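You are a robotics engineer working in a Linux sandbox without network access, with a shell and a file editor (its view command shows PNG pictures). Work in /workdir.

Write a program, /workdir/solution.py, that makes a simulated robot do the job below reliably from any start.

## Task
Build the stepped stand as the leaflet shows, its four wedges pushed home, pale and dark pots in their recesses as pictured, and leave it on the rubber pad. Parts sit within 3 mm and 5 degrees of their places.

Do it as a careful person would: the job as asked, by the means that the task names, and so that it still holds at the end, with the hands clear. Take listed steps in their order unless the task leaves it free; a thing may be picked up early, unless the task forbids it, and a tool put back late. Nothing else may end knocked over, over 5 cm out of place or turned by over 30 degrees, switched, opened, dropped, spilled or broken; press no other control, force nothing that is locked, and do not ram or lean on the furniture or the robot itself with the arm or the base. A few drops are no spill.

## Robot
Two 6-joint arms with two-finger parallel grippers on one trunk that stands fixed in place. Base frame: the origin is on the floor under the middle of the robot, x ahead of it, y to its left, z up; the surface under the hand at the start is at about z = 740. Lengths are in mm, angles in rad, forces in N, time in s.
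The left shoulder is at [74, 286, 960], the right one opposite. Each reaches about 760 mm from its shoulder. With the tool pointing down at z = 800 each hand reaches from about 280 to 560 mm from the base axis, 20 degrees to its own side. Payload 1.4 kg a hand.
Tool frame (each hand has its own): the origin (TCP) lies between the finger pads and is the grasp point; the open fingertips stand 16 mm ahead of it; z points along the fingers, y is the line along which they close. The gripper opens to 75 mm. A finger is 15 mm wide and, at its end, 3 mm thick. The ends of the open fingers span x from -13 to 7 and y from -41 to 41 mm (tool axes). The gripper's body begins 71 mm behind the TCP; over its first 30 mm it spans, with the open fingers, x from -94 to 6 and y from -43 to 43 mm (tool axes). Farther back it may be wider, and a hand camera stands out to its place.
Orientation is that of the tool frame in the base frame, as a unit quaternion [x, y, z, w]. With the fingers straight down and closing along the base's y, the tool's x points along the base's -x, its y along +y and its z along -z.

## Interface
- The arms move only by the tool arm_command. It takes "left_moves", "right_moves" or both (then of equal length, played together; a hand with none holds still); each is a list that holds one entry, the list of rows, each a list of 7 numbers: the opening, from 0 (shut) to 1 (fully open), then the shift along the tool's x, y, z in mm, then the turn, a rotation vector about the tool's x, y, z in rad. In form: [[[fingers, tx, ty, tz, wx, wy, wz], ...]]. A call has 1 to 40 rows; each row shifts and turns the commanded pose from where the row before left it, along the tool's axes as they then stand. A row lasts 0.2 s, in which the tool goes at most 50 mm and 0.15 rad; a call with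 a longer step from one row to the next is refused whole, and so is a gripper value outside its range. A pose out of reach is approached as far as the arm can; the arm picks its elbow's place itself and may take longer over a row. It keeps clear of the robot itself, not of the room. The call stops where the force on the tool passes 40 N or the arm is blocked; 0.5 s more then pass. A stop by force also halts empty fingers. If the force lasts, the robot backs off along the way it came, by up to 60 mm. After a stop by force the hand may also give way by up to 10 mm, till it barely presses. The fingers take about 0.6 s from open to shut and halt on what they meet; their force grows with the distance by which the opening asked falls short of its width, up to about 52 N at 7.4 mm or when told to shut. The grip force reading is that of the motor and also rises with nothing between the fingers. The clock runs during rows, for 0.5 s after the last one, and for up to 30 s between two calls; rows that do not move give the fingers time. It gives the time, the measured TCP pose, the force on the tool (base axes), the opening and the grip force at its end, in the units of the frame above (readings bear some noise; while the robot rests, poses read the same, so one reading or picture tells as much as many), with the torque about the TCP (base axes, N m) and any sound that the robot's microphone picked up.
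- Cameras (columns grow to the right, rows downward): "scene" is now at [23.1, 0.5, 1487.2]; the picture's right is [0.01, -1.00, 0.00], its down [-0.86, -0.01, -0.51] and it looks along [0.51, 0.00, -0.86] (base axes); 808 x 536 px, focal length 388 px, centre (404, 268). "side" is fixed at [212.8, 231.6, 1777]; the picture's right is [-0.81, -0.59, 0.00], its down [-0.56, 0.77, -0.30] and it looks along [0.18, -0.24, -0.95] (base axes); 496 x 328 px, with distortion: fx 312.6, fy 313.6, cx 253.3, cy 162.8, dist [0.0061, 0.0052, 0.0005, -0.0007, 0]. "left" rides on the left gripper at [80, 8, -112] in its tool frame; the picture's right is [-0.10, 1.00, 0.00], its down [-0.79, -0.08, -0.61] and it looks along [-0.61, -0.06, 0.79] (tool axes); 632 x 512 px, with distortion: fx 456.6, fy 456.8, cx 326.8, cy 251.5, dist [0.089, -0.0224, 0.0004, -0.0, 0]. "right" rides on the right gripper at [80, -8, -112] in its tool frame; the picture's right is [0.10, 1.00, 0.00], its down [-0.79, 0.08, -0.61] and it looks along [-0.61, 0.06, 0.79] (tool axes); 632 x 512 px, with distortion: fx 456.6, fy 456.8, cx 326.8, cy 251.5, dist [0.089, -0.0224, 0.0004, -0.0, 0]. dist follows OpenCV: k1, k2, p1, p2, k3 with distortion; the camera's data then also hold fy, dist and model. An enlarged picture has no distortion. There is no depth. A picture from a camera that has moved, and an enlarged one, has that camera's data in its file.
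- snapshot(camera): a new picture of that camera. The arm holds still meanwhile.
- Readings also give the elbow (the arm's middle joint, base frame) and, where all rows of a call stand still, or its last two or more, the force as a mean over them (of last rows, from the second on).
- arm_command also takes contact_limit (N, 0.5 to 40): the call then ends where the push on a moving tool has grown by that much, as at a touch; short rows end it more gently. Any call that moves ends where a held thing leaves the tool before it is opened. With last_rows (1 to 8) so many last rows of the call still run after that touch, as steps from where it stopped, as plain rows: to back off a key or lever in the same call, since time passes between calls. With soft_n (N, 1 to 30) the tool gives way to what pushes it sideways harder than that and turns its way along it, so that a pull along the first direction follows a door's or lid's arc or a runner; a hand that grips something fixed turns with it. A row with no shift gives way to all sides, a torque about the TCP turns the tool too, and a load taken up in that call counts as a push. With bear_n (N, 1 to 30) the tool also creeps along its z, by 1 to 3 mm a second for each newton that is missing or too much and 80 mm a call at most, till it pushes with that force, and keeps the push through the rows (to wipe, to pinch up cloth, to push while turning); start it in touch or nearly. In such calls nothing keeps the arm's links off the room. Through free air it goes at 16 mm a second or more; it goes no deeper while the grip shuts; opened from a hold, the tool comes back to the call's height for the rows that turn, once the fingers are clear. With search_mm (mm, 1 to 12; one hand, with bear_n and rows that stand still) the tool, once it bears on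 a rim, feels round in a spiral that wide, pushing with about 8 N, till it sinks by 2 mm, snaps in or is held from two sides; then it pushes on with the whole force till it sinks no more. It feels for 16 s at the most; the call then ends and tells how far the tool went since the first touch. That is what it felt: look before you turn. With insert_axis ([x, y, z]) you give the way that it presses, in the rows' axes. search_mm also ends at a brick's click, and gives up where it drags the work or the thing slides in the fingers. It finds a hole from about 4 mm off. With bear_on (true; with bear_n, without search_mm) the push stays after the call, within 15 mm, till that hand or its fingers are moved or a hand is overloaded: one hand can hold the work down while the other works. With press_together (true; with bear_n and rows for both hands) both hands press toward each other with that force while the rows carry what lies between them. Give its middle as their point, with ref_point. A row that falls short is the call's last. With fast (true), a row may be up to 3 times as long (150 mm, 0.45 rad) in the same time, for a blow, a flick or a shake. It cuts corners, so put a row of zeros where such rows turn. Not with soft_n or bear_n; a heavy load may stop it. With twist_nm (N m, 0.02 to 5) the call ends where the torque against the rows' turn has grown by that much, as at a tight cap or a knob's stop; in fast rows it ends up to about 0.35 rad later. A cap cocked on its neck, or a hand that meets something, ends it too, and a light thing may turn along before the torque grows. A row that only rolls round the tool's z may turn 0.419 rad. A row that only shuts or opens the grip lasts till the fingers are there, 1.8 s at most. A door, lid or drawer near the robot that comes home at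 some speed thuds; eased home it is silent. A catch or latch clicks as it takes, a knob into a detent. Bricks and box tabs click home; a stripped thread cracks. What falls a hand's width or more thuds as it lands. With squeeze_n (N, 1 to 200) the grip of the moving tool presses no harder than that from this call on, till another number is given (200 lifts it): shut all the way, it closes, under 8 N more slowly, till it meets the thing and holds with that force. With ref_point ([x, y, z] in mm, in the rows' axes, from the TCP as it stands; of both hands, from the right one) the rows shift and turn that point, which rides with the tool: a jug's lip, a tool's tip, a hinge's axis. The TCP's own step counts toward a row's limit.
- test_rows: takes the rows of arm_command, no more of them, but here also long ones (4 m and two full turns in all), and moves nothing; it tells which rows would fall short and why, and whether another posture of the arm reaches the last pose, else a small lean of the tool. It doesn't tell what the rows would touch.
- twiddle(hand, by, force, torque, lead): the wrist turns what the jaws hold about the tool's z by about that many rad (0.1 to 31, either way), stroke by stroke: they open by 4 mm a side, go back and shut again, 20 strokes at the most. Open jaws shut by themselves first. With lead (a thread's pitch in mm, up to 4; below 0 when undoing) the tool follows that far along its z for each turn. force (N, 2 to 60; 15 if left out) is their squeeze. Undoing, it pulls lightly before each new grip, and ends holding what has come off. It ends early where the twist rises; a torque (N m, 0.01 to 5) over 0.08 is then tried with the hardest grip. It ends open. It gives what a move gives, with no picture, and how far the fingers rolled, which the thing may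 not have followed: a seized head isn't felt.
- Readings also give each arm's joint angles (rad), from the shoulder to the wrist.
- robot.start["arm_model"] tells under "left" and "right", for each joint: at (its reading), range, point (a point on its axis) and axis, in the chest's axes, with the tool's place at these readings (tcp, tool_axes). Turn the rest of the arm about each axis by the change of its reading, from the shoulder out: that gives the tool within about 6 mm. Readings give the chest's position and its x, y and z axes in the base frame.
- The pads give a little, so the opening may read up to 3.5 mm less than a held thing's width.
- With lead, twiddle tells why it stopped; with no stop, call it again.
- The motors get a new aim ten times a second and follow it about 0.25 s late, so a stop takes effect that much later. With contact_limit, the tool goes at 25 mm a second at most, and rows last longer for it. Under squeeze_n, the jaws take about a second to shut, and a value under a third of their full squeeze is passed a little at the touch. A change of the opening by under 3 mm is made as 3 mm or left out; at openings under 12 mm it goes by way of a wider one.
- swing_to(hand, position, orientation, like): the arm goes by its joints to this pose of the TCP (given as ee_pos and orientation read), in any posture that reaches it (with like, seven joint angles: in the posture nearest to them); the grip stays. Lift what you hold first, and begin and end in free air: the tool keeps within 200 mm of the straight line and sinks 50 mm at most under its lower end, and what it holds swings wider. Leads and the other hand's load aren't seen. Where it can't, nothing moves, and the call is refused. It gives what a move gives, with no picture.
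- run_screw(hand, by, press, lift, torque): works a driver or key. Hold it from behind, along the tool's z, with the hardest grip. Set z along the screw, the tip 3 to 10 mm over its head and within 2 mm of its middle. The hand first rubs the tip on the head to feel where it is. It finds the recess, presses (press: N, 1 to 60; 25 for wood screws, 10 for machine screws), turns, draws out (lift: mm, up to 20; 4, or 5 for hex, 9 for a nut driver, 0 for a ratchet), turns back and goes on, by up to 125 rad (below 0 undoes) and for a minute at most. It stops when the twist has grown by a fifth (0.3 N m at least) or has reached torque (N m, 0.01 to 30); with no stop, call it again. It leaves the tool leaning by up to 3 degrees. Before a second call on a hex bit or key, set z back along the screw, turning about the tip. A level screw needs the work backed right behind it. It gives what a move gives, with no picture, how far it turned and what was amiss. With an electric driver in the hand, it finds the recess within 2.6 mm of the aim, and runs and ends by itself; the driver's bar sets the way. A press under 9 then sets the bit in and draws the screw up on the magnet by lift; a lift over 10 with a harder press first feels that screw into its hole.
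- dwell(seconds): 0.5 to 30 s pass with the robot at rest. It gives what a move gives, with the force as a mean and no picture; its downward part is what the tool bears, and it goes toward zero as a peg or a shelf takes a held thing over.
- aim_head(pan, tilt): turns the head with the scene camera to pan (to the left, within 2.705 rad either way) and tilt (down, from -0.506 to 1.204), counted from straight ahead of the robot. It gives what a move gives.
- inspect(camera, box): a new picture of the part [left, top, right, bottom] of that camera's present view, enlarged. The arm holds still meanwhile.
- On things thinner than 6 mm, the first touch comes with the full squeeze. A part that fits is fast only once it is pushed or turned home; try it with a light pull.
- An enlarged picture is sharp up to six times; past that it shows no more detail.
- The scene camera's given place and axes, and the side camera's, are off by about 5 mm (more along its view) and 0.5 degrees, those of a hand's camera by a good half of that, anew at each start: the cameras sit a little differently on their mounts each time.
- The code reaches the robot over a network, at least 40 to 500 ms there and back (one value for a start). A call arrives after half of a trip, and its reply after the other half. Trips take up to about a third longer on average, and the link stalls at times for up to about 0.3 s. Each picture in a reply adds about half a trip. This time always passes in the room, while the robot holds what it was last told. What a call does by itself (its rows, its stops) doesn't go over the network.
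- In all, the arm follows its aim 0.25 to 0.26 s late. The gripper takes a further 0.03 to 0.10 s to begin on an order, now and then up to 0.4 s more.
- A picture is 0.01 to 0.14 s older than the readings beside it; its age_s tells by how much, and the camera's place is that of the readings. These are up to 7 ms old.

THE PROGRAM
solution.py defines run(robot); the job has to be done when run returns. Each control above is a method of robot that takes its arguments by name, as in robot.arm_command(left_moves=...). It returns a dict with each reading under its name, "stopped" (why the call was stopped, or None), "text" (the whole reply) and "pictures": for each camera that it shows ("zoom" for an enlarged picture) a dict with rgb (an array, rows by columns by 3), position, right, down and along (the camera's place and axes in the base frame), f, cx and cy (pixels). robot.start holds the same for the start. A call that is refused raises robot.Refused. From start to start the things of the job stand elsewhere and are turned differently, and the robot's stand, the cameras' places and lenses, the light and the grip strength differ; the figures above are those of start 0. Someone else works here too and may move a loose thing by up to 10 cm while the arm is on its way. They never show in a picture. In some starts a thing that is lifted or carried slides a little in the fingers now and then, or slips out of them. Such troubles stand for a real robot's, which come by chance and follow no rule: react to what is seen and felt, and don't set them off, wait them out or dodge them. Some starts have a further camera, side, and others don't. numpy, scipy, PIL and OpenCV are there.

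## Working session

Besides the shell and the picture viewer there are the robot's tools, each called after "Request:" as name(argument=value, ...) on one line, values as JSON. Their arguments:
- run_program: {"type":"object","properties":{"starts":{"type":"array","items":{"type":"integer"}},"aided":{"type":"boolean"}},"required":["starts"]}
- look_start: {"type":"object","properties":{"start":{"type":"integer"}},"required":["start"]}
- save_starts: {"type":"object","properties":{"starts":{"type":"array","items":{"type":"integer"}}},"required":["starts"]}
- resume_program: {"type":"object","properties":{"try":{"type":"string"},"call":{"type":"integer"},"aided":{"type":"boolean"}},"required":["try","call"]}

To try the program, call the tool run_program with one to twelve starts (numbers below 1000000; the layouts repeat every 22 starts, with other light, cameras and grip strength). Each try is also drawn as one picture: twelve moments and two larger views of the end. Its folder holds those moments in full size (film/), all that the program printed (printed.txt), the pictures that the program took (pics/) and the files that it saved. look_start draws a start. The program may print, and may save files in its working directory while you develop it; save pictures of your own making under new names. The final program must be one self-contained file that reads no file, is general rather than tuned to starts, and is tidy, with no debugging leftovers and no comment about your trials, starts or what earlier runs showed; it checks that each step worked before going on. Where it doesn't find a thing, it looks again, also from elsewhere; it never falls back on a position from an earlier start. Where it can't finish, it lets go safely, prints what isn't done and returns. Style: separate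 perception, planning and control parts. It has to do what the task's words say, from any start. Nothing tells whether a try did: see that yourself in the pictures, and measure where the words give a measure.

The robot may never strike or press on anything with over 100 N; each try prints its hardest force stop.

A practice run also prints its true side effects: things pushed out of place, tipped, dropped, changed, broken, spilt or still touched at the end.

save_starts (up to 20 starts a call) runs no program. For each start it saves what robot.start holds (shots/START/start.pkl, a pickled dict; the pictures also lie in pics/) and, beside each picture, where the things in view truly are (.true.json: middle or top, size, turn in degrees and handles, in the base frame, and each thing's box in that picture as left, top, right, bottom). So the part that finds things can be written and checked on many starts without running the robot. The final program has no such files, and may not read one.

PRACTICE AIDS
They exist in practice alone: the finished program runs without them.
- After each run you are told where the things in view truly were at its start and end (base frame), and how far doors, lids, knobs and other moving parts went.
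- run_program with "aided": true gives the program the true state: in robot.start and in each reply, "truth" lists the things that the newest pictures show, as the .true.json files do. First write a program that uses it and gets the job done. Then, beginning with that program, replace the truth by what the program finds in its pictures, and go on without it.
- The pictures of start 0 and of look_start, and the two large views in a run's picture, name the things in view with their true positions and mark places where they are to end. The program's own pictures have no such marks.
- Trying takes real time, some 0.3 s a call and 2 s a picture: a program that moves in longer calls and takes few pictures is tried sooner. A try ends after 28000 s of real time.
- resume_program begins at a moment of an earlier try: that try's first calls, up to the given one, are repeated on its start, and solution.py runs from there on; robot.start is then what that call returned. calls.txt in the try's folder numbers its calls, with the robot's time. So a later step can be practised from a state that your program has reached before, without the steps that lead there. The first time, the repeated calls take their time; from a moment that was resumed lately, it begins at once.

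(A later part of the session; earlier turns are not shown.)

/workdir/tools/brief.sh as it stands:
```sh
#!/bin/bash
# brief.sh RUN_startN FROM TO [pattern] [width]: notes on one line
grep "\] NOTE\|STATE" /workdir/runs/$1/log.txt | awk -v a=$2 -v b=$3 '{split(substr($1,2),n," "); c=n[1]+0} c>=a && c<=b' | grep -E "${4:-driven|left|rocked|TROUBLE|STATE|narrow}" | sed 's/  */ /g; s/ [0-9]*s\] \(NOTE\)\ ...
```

Request:
run_program(starts=[131,153,175,135,124,126,120,130], aided=true)

```text
start 131: the program ran to its end; ended at 1433 s after 859 calls; force stops 0; side effects: none; picture: runs/067_start131/film.png
truly, at the start (base frame, mm): rubber pad top [465.0, -50.0, 744.0], turned -90.0 degrees; stepped side board middle [449.0, -229.0, 847.0], turned 0.0 degrees; stepped side board middle [449.0, -281.0, 847.0], turned 0.0 degrees; tenoned stretcher middle [616.0, 210.0, 746.0], turned -83.0 degrees; tenoned stretcher middle [679.0, 215.0, 746.0], turned -90.0 degrees; wedge middle [620.0, -309.0, 765.0], turned 0.0 degrees; wedge middle [620.0, -343.0, 765.0], turned 0.0 degrees; wedge middle [620.0, -377.0, 765.0], turned 0.0 degrees; wedge middle [620.0, -411.0, 765.0], turned 0.0 degrees; step shelf middle [355.0, 218.0, 745.0], turned -89.0 degrees; pale little pot middle [350.0, -331.0, 768.0], turned 83.0 degrees; dark little pot middle [382.0, -437.0, 768.0], turned -177.0 degrees; step shelf middle [432.0, 222.0, 745.0], turned -90.0 degrees; dark little pot middle [427.0, -347.0, 768.0], turned -118.0 degrees; pale little pot middle [465.0, -441.0, 768.0], turned -66.0 degrees; step shelf middle [530.0, 221.0, 745.0], turned -92.0 degrees
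truly, at the end (base frame, mm): rubber pad top [465.0, -50.0, 744.0], turned -90.0 degrees; stepped side board middle [450.0, -161.0, 847.0], turned 1.0 degrees; stepped side board middle [447.0, 10.0, 847.0], turned 1.0 degrees; tenoned stretcher middle [509.0, -75.0, 772.0], turned -89.0 degrees; tenoned stretcher middle [384.0, -77.0, 772.0], turned -89.0 degrees; wedge middle [385.0, -176.0, 777.0], turned 91.0 degrees; wedge middle [382.0, 23.0, 778.0], turned -88.0 degrees; wedge middle [510.0, -175.0, 780.0], turned -88.0 degrees; wedge middle [507.0, 25.0, 778.0], turned -87.0 degrees; step shelf middle [374.0, -76.0, 807.0], turned -89.0 degrees; pale little pot middle [350.0, -331.0, 768.0], turned 83.0 degrees; dark little pot middle [382.0, -437.0, 768.0], turned -177.0 degrees; step shelf middle [491.0, 217.0, 745.0], turned -88.0 degrees; dark little pot middle [427.0, -347.0, 768.0], turned -118.0 degrees; pale little pot middle [465.0, -441.0, 768.0], turned -66.0 degrees; step shelf middle [549.0, 221.0, 745.0], turned -88.0 degrees
Stopped: the shelf went astray. Not done: the shelves, the sign, the pots, the last check.

start 153: the program ran to its end; ended at 1717 s after 1115 calls; force stops 0; side effects: none; picture: runs/067_start153/film.png
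truly, at the start (base frame, mm): rubber pad top [465.0, -50.0, 744.0], turned -90.0 degrees; stepped side board middle [449.0, -229.0, 847.0], turned 0.0 degrees; stepped side board middle [449.0, -281.0, 847.0], turned 0.0 degrees; tenoned stretcher middle [616.0, 210.0, 746.0], turned -83.0 degrees; tenoned stretcher middle [679.0, 215.0, 746.0], turned -90.0 degrees; wedge middle [620.0, -309.0, 765.0], turned 0.0 degrees; wedge middle [620.0, -343.0, 765.0], turned 0.0 degrees; wedge middle [620.0, -377.0, 765.0], turned 0.0 degrees; wedge middle [620.0, -411.0, 765.0], turned 0.0 degrees; step shelf middle [355.0, 218.0, 745.0], turned -89.0 degrees; pale little pot middle [350.0, -331.0, 768.0], turned 83.0 degrees; dark little pot middle [382.0, -437.0, 768.0], turned -177.0 degrees; step shelf middle [432.0, 222.0, 745.0], turned -90.0 degrees; dark little pot middle [427.0, -347.0, 768.0], turned -118.0 degrees; pale little pot middle [465.0, -441.0, 768.0], turned -66.0 degrees; step shelf middle [530.0, 221.0, 745.0], turned -92.0 degrees
truly, at the end (base frame, mm): rubber pad top [465.0, -50.0, 744.0], turned -90.0 degrees; stepped side board middle [445.0, -153.0, 847.0], turned 1.0 degrees; stepped side board middle [441.0, 18.0, 847.0], turned 1.0 degrees; tenoned stretcher middle [503.0, -67.0, 772.0], turned -89.0 degrees; tenoned stretcher middle [379.0, -69.0, 772.0], turned -89.0 degrees; wedge middle [381.0, -169.0, 779.0], turned 90.0 degrees; wedge middle [377.0, 31.0, 778.0], turned -89.0 degrees; wedge middle [505.0, -167.0, 777.0], turned -89.0 degrees; wedge middle [501.0, 33.0, 778.0], turned -88.0 degrees; step shelf middle [430.0, -67.0, 839.0], turned -89.0 degrees; pale little pot middle [350.0, -331.0, 768.0], turned 83.0 degrees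; dark little pot middle [382.0, -437.0, 768.0], turned -177.0 degrees; step shelf middle [369.0, -69.0, 807.0], turned -89.0 degrees; dark little pot middle [427.0, -347.0, 768.0], turned -118.0 degrees; pale little pot middle [465.0, -441.0, 768.0], turned -66.0 degrees; step shelf middle [492.0, -66.0, 871.0], turned -89.0 degrees
Stopped: the sign can't be made out in the hand. Not done: the sign, the pots, the last check.

start 175: the program ran to its end; ended at 2342 s after 1408 calls; force stops 0; side effects: none; picture: runs/067_start175/film.png
truly, at the start (base frame, mm): rubber pad top [465.0, -50.0, 744.0], turned -90.0 degrees; stepped side board middle [450.0, -229.0, 847.0], turned 0.0 degrees; stepped side board middle [450.0, -281.0, 847.0], turned 0.0 degrees; tenoned stretcher middle [615.0, 210.0, 746.0], turned -83.0 degrees; tenoned stretcher middle [679.0, 215.0, 746.0], turned -90.0 degrees; wedge middle [620.0, -309.0, 765.0], turned 0.0 degrees; wedge middle [620.0, -343.0, 765.0], turned 0.0 degrees; wedge middle [620.0, -377.0, 765.0], turned 0.0 degrees; wedge middle [620.0, -411.0, 765.0], turned 0.0 degrees; step shelf middle [355.0, 218.0, 745.0], turned -89.0 degrees; pale little pot middle [350.0, -331.0, 768.0], turned 83.0 degrees; dark little pot middle [382.0, -437.0, 768.0], turned -177.0 degrees; step shelf middle [432.0, 222.0, 745.0], turned -90.0 degrees; dark little pot middle [427.0, -347.0, 768.0], turned -118.0 degrees; pale little pot middle [466.0, -441.0, 768.0], turned -66.0 degrees; step shelf middle [530.0, 221.0, 745.0], turned -92.0 degrees
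truly, at the end (base frame, mm): rubber pad top [465.0, -50.0, 744.0], turned -90.0 degrees; stepped side board middle [448.0, -159.0, 847.0], turned 2.0 degrees; stepped side board middle [443.0, 12.0, 846.0], turned 2.0 degrees; tenoned stretcher middle [505.0, -71.0, 772.0], turned -88.0 degrees; tenoned stretcher middle [381.0, -76.0, 772.0], turned -88.0 degrees; wedge middle [385.0, -176.0, 779.0], turned 91.0 degrees; wedge middle [377.0, 24.0, 777.0], turned -87.0 degrees; wedge middle [509.0, -171.0, 777.0], turned -88.0 degrees; wedge middle [501.0, 28.0, 777.0], turned -87.0 degrees; step shelf middle [371.0, -76.0, 807.0], turned -88.0 degrees; pale little pot middle [370.0, -36.0, 835.0], turned 92.0 degrees; dark little pot middle [433.0, -34.0, 867.0], turned -88.0 degrees; step shelf middle [495.0, -71.0, 871.0], turned -88.0 degrees; dark little pot middle [372.0, -115.0, 835.0], turned -88.0 degrees; pale little pot middle [433.0, -195.0, 778.0], turned 92.0 degrees; step shelf middle [433.0, -74.0, 839.0], turned -88.0 degrees
Stopped: the pot went astray. Not done: the pots, the last check.

start 135: the program ran to its end; ended at 2018 s after 1306 calls; force stops 0; side effects: none; picture: runs/067_start135/film.png
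truly, at the start (base frame, mm): rubber pad top [315.0, -100.0, 744.0], turned -90.0 degrees; stepped side board middle [299.0, -279.0, 847.0], turned 0.0 degrees; stepped side board middle [299.0, -331.0, 847.0], turned 0.0 degrees; tenoned stretcher middle [468.0, 171.0, 746.0], turned -89.0 degrees; tenoned stretcher middle [570.0, 92.0, 746.0], turned -90.0 degrees; wedge middle [470.0, -359.0, 765.0], turned 0.0 degrees; wedge middle [470.0, -393.0, 765.0], turned 0.0 degrees; wedge middle [470.0, -427.0, 765.0], turned 0.0 degrees; wedge middle [470.0, -461.0, 765.0], turned 0.0 degrees; step shelf middle [210.0, 168.0, 745.0], turned -89.0 degrees; pale little pot middle [278.0, -419.0, 768.0], turned -81.0 degrees; dark little pot middle [204.0, -498.0, 768.0], turned 30.0 degrees; step shelf middle [303.0, 163.0, 745.0], turned -94.0 degrees; dark little pot middle [383.0, -411.0, 768.0], turned 62.0 degrees; pale little pot middle [380.0, -509.0, 768.0], turned 32.0 degrees; step shelf middle [391.0, 162.0, 745.0], turned -90.0 degrees
truly, at the end (base frame, mm): stepped side board middle [308.0, -196.0, 847.0], turned 5.0 degrees; stepped side board middle [293.0, -26.0, 847.0], turned 5.0 degrees; tenoned stretcher middle [360.0, -106.0, 772.0], turned -85.0 degrees; tenoned stretcher middle [237.0, -118.0, 772.0], turned -85.0 degrees; wedge middle [246.0, -217.0, 778.0], turned 95.0 degrees; wedge middle [227.0, -18.0, 777.0], turned -84.0 degrees; wedge middle [369.0, -206.0, 778.0], turned -85.0 degrees; wedge middle [351.0, -7.0, 777.0], turned -84.0 degrees; step shelf middle [350.0, -107.0, 871.0], turned -85.0 degrees; pale little pot middle [224.0, -78.0, 835.0], turned -85.0 degrees; dark little pot middle [354.0, -146.0, 899.0], turned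 -177.0 degrees; step shelf middle [227.0, -118.0, 807.0], turned -85.0 degrees; dark little pot middle [231.0, -157.0, 835.0], turned 95.0 degrees; pale little pot middle [347.0, -66.0, 899.0], turned 95.0 degrees; step shelf middle [289.0, -112.0, 839.0], turned -85.0 degrees; pale little pot middle [292.0, -152.0, 867.0], turned 95.0 degrees
The stand is built.

start 124: the program ran to its end; ended at 1728 s after 1069 calls; force stops 0; side effects: none; picture: runs/067_start124/film.png
truly, at the start (base frame, mm): rubber pad top [415.0, -100.0, 744.0], turned -90.0 degrees; stepped side board middle [400.0, -279.0, 847.0], turned 0.0 degrees; stepped side board middle [400.0, -331.0, 847.0], turned 0.0 degrees; tenoned stretcher middle [576.0, 169.0, 746.0], turned -89.0 degrees; tenoned stretcher middle [636.0, 185.0, 746.0], turned -87.0 degrees; wedge middle [570.0, -359.0, 765.0], turned 0.0 degrees; wedge middle [570.0, -393.0, 765.0], turned 0.0 degrees; wedge middle [570.0, -427.0, 765.0], turned 0.0 degrees; wedge middle [570.0, -461.0, 765.0], turned 0.0 degrees; step shelf middle [306.0, 170.0, 745.0], turned -86.0 degrees; pale little pot middle [399.0, -393.0, 768.0], turned 107.0 degrees; dark little pot middle [307.0, -402.0, 768.0], turned 152.0 degrees; step shelf middle [403.0, 175.0, 745.0], turned -83.0 degrees; dark little pot middle [636.0, -288.0, 768.0], turned 171.0 degrees; pale little pot middle [373.0, -480.0, 768.0], turned -101.0 degrees; step shelf middle [491.0, 162.0, 745.0], turned -90.0 degrees
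truly, at the end (base frame, mm): rubber pad top [415.0, -100.0, 744.0], turned -90.0 degrees; stepped side board middle [404.0, -204.0, 846.0], turned 2.0 degrees; stepped side board middle [398.0, -32.0, 846.0], turned 2.0 degrees; tenoned stretcher middle [461.0, -116.0, 772.0], turned -88.0 degrees; tenoned stretcher middle [337.0, -120.0, 772.0], turned -88.0 degrees; wedge middle [341.0, -220.0, 779.0], turned 91.0 degrees; wedge middle [334.0, -20.0, 778.0], turned -88.0 degrees; wedge middle [464.0, -216.0, 778.0], turned -88.0 degrees; wedge middle [458.0, -16.0, 779.0], turned -86.0 degrees; step shelf middle [327.0, -121.0, 807.0], turned -88.0 degrees; pale little pot middle [325.0, -81.0, 835.0], turned 92.0 degrees; dark little pot middle [387.0, -78.0, 867.0], turned -89.0 degrees; step shelf middle [388.0, -118.0, 839.0], turned -88.0 degrees; dark little pot middle [451.0, -156.0, 899.0], turned -178.0 degrees; pale little pot middle [390.0, -158.0, 867.0], turned 1.0 degrees; step shelf middle [450.0, -117.0, 871.0], turned -88.0 degrees
The stand is built.

start 126: the program ran to its end; ended at 1753 s after 1164 calls; force stops 0; side effects: none; picture: runs/067_start126/film.png
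truly, at the start (base frame, mm): rubber pad top [415.0, 0.0, 744.0], turned -90.0 degrees; stepped side board middle [399.0, -179.0, 847.0], turned 0.0 degrees; stepped side board middle [399.0, -231.0, 847.0], turned 0.0 degrees; tenoned stretcher middle [563.0, 267.0, 746.0], turned -93.0 degrees; tenoned stretcher middle [631.0, 186.0, 746.0], turned -87.0 degrees; wedge middle [570.0, -259.0, 765.0], turned 0.0 degrees; wedge middle [570.0, -293.0, 765.0], turned 0.0 degrees; wedge middle [570.0, -327.0, 765.0], turned 0.0 degrees; wedge middle [570.0, -361.0, 765.0], turned 0.0 degrees; step shelf middle [300.0, 266.0, 745.0], turned -91.0 degrees; pale little pot middle [296.0, -299.0, 768.0], turned 93.0 degrees; dark little pot middle [291.0, -385.0, 768.0], turned 49.0 degrees; step shelf middle [394.0, 267.0, 745.0], turned -90.0 degrees; dark little pot middle [688.0, -295.0, 768.0], turned -107.0 degrees; pale little pot middle [490.0, -344.0, 768.0], turned 41.0 degrees; step shelf middle [488.0, 266.0, 745.0], turned -91.0 degrees
truly, at the end (base frame, mm): rubber pad top [415.0, 0.0, 744.0], turned -90.0 degrees; stepped side board middle [407.0, -104.0, 847.0], turned 2.0 degrees; stepped side board middle [402.0, 67.0, 847.0], turned 2.0 degrees; tenoned stretcher middle [464.0, -17.0, 772.0], turned -88.0 degrees; tenoned stretcher middle [340.0, -21.0, 772.0], turned -88.0 degrees; wedge middle [343.0, -121.0, 779.0], turned 90.0 degrees; wedge middle [337.0, 79.0, 778.0], turned -88.0 degrees; wedge middle [467.0, -117.0, 777.0], turned -88.0 degrees; wedge middle [461.0, 83.0, 778.0], turned -86.0 degrees; step shelf middle [330.0, -21.0, 807.0], turned -89.0 degrees; pale little pot middle [329.0, 18.0, 835.0], turned -179.0 degrees; dark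 little pot middle [456.0, -57.0, 899.0], turned 92.0 degrees; step shelf middle [393.0, -19.0, 839.0], turned -88.0 degrees; dark little pot middle [392.0, 21.0, 867.0], turned -89.0 degrees; pale little pot middle [453.0, 23.0, 899.0], turned 92.0 degrees; step shelf middle [454.0, -17.0, 871.0], turned -88.0 degrees
The stand is built.

start 120: the program ran to its end; ended at 1688 s after 1018 calls; force stops 0; side effects: none; picture: runs/067_start120/film.png
truly, at the start (base frame, mm): rubber pad top [415.0, -50.0, 744.0], turned -90.0 degrees; stepped side board middle [399.0, -229.0, 847.0], turned 0.0 degrees; stepped side board middle [399.0, -281.0, 847.0], turned 0.0 degrees; tenoned stretcher middle [557.0, 102.0, 746.0], turned 89.0 degrees; tenoned stretcher middle [651.0, 254.0, 746.0], turned -87.0 degrees; wedge middle [570.0, -309.0, 765.0], turned 0.0 degrees; wedge middle [570.0, -343.0, 765.0], turned 0.0 degrees; wedge middle [570.0, -377.0, 765.0], turned 0.0 degrees; wedge middle [570.0, -411.0, 765.0], turned 0.0 degrees; step shelf middle [323.0, 210.0, 745.0], turned -87.0 degrees; pale little pot middle [313.0, -376.0, 768.0], turned 46.0 degrees; dark little pot middle [307.0, -465.0, 768.0], turned -101.0 degrees; step shelf middle [413.0, 210.0, 745.0], turned -88.0 degrees; dark little pot middle [702.0, -420.0, 768.0], turned 166.0 degrees; pale little pot middle [395.0, -427.0, 768.0], turned -107.0 degrees; step shelf middle [494.0, 232.0, 745.0], turned -90.0 degrees
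truly, at the end (base frame, mm): stepped side board middle [405.0, -155.0, 846.0], turned 1.0 degrees; stepped side board middle [401.0, 16.0, 847.0], turned 1.0 degrees; tenoned stretcher middle [462.0, -68.0, 772.0], turned 91.0 degrees; tenoned stretcher middle [339.0, -71.0, 772.0], turned -89.0 degrees; wedge middle [341.0, -171.0, 779.0], turned 90.0 degrees; wedge middle [337.0, 29.0, 778.0], turned -88.0 degrees; wedge middle [464.0, -168.0, 779.0], turned -88.0 degrees; wedge middle [460.0, 31.0, 778.0], turned -87.0 degrees; step shelf middle [328.0, -71.0, 807.0], turned -89.0 degrees; pale little pot middle [327.0, -31.0, 835.0], turned 91.0 degrees; dark little pot middle [307.0, -465.0, 768.0], turned -101.0 degrees; step shelf middle [452.0, -69.0, 871.0], turned -89.0 degrees; dark little pot middle [702.0, -420.0, 768.0], turned 166.0 degrees; pale little pot middle [395.0, -427.0, 768.0], turned -107.0 degrees; step shelf middle [391.0, -70.0, 839.0], turned -89.0 degrees; pale little pot middle [485.0, -377.0, 768.0], turned 68.0 degrees
Stopped: the pot went astray. Not done: the pots, the last check.

start 130: the program ran to its end; ended at 1813 s after 1022 calls; force stops 0; side effects: none; picture: runs/067_start130/film.png
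truly, at the start (base frame, mm): rubber pad top [365.0, -50.0, 744.0], turned -90.0 degrees; stepped side board middle [350.0, -229.0, 847.0], turned 0.0 degrees; stepped side board middle [350.0, -281.0, 847.0], turned 0.0 degrees; tenoned stretcher middle [516.0, 209.0, 746.0], turned -92.0 degrees; tenoned stretcher middle [587.0, 167.0, 746.0], turned -89.0 degrees; wedge middle [520.0, -309.0, 765.0], turned 0.0 degrees; wedge middle [520.0, -343.0, 765.0], turned 0.0 degrees; wedge middle [520.0, -377.0, 765.0], turned 0.0 degrees; wedge middle [520.0, -411.0, 765.0], turned 0.0 degrees; step shelf middle [250.0, 215.0, 745.0], turned -90.0 degrees; pale little pot middle [286.0, -339.0, 768.0], turned -99.0 degrees; dark little pot middle [440.0, -428.0, 768.0], turned 75.0 degrees; step shelf middle [336.0, 214.0, 745.0], turned -91.0 degrees; dark little pot middle [453.0, -349.0, 768.0], turned -58.0 degrees; pale little pot middle [357.0, -444.0, 768.0], turned -79.0 degrees; step shelf middle [438.0, 232.0, 745.0], turned -96.0 degrees
truly, at the end (base frame, mm): rubber pad top [365.0, -50.0, 744.0], turned -90.0 degrees; stepped side board middle [353.0, -154.0, 846.0], turned 0.0 degrees; stepped side board middle [353.0, 18.0, 847.0], turned 0.0 degrees; tenoned stretcher middle [412.0, -68.0, 772.0], turned -90.0 degrees; tenoned stretcher middle [289.0, -68.0, 772.0], turned -90.0 degrees; wedge middle [289.0, -168.0, 778.0], turned 89.0 degrees; wedge middle [289.0, 32.0, 778.0], turned -89.0 degrees; wedge middle [412.0, -168.0, 779.0], turned -90.0 degrees; wedge middle [412.0, 32.0, 779.0], turned -89.0 degrees; step shelf middle [279.0, -68.0, 807.0], turned -90.0 degrees; pale little pot middle [340.0, -108.0, 867.0], turned 0.0 degrees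; dark little pot middle [402.0, -108.0, 899.0], turned -180.0 degrees; step shelf middle [340.0, -68.0, 839.0], turned -90.0 degrees; dark little pot middle [341.0, -28.0, 867.0], turned -90.0 degrees; pale little pot middle [402.0, -28.0, 899.0], turned 0.0 degrees; step shelf middle [402.0, -69.0, 871.0], turned -90.0 degrees
The stand is built.
```

```bash
cd /workdir; for s in 131 153 175 120 135 124 126 130; do echo "== $s"; grep "TROUBLE" runs/067_start$s/log.txt | sed 's/NOTE TROUBLE //; s/  */ /g' | cut -c1-95 | head -12; done
```

```text
== 131
[154 258s] the shelf went astray [508.6 219.2 740. ] [ 0. -0. -2.] [355.0, 218.0, 745.0] yaw -8
[775 1323s] the shelf went astray [423.6 219.9 740. ] [ 0. -0. 0.4] [374.0, -76.0, 807.0] yaw -
[795 1350s] the shelf went astray [488.8 221.8 740. ] [ 0.1 0. -176.5] [374.0, -76.0, 807.0] ya
[806 1355s] the shelf went astray [452.3 216.7 748.2] [ 0.2 -8.6 1.4] [374.0, -76.0, 807.0] yaw
[838 1405s] the shelf went astray [454.7 217.3 740. ] [ 0. -0. 1.8] [374.0, -76.0, 807.0] yaw -
[858 1432s] the shelf went astray [513.2 220. 740. ] [ 0. -0. 1.5] [374.0, -76.0, 807.0] yaw -8
== 153
[160 241s] the stretcher went astray [573.2 210.6 746. ] [ 0. -0. -0.2] [504.0, -65.0, 763.0] y
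[966 1502s] the shelf went astray [442.2 220.3 850.6] [-0.1 -2.8 -3. ] [430.0, -68.0, 839.0] ya
[1062 1662s] the sign can't be made out in the hand
[1073 1671s] the sign can't be made out in the hand
[1084 1680s] the sign can't be made out in the hand
[1096 1690s] the sign can't be made out in the hand
[1107 1699s] the sign can't be made out in the hand
== 175
[150 257s] the stretcher went astray [564.9 220.4 746. ] [ 0. -0. 0.3] [506.0, -69.0, 763.0] ya
[830 1460s] the shelf went astray [428.8 227.6 815.9] [ 0.4 -0.3 0.6] [371.0, -76.0, 807.0] yaw
[922 1634s] the sign can't be made out in the hand
[933 1646s] the sign can't be made out in the hand
[1115 1947s] the pot went astray [ 436.2 -273.9 923.8] [ 0.8 -0.4 -32.5] [370.0, -37.0, 835.0] 
[1191 2055s] the pot went astray [ 436.2 -273.9 740. ] [ 0. 0. -32.5] [370.0, -36.0, 835.0] yaw
[1263 2151s] the pot went astray [ 436.2 -273.9 740. ] [ 0. 0. -32.5] [370.0, -36.0, 835.0] yaw
[1335 2247s] the pot went astray [ 436.2 -273.9 740. ] [ 0. 0. -32.5] [370.0, -36.0, 835.0] yaw
[1407 2342s] the pot went astray [ 436.2 -273.9 740. ] [ 0. 0. -32.5] [370.0, -36.0, 835.0] yaw
== 120
[664 1133s] the shelf went astray [414.8 213.3 740. ] [ 0. -0. 1.5] [328.0, -71.0, 807.0] yaw -
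[896 1526s] the pot can't be made out in the hand
[903 1533s] the pot went astray [ 486.2 -373.3 740. ] [ 0. -0. -22.1] [327.0, -31.0, 835.0] yaw
[936 1580s] the pot went astray [ 486.2 -373.3 740. ] [ 0. -0. -22.1] [327.0, -31.0, 835.0] yaw
[968 1620s] the pot went astray [ 486.2 -373.3 740. ] [ 0. -0. -22.1] [327.0, -31.0, 835.0] yaw
[1001 1663s] the pot went astray [ 486.2 -373.3 740. ] [ 0. -0. -22.1] [327.0, -31.0, 835.0] ya
== 135
[472 701s] the wedge does not sit in its place
[688 1042s] the shelf went astray [297.7 158.5 815.5] [ 0.1 0.8 -3.5] [210.0, 168.0, 745.0] yaw
== 124
== 126
[501 720s] the pot went astray [ 484.5 -339. 740. ] [ 0. -0. 40.5] [296.0, -299.0, 768.0] yaw 9
== 130
[810 1414s] the pot went astray [ 295.4 -340.5 740. ] [ 0. 0. -98.3] [239.0, -423.0, 768.0] yaw
```

```bash
cd /workdir; ls runs | tail -12; wc -l src/*.py | tail -1; tools/brief.sh 067_start120 860 1010 2>/dev/null | head -70
```

```text
065_start117
065_start118
065_start119
066_start109
067_start120
067_start124
067_start126
067_start130
067_start131
067_start135
067_start153
067_start175
  2836 total
869 dr 4.00 |874 left pot True 4.72 [-0.3 0.4 -0.2] [0.1 |874STATE pot 0 -1 step 20|896 TROUBLE the pot can't be made out in the|903 TROUBLE the pot went astray [486.2 -373.|936 TROUBLE the pot went astray [486.2 -373.|968 TROUBLE the pot went astray [486.2 -373.|1001 TROUBLE the pot went astray [486.2 -373|
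```

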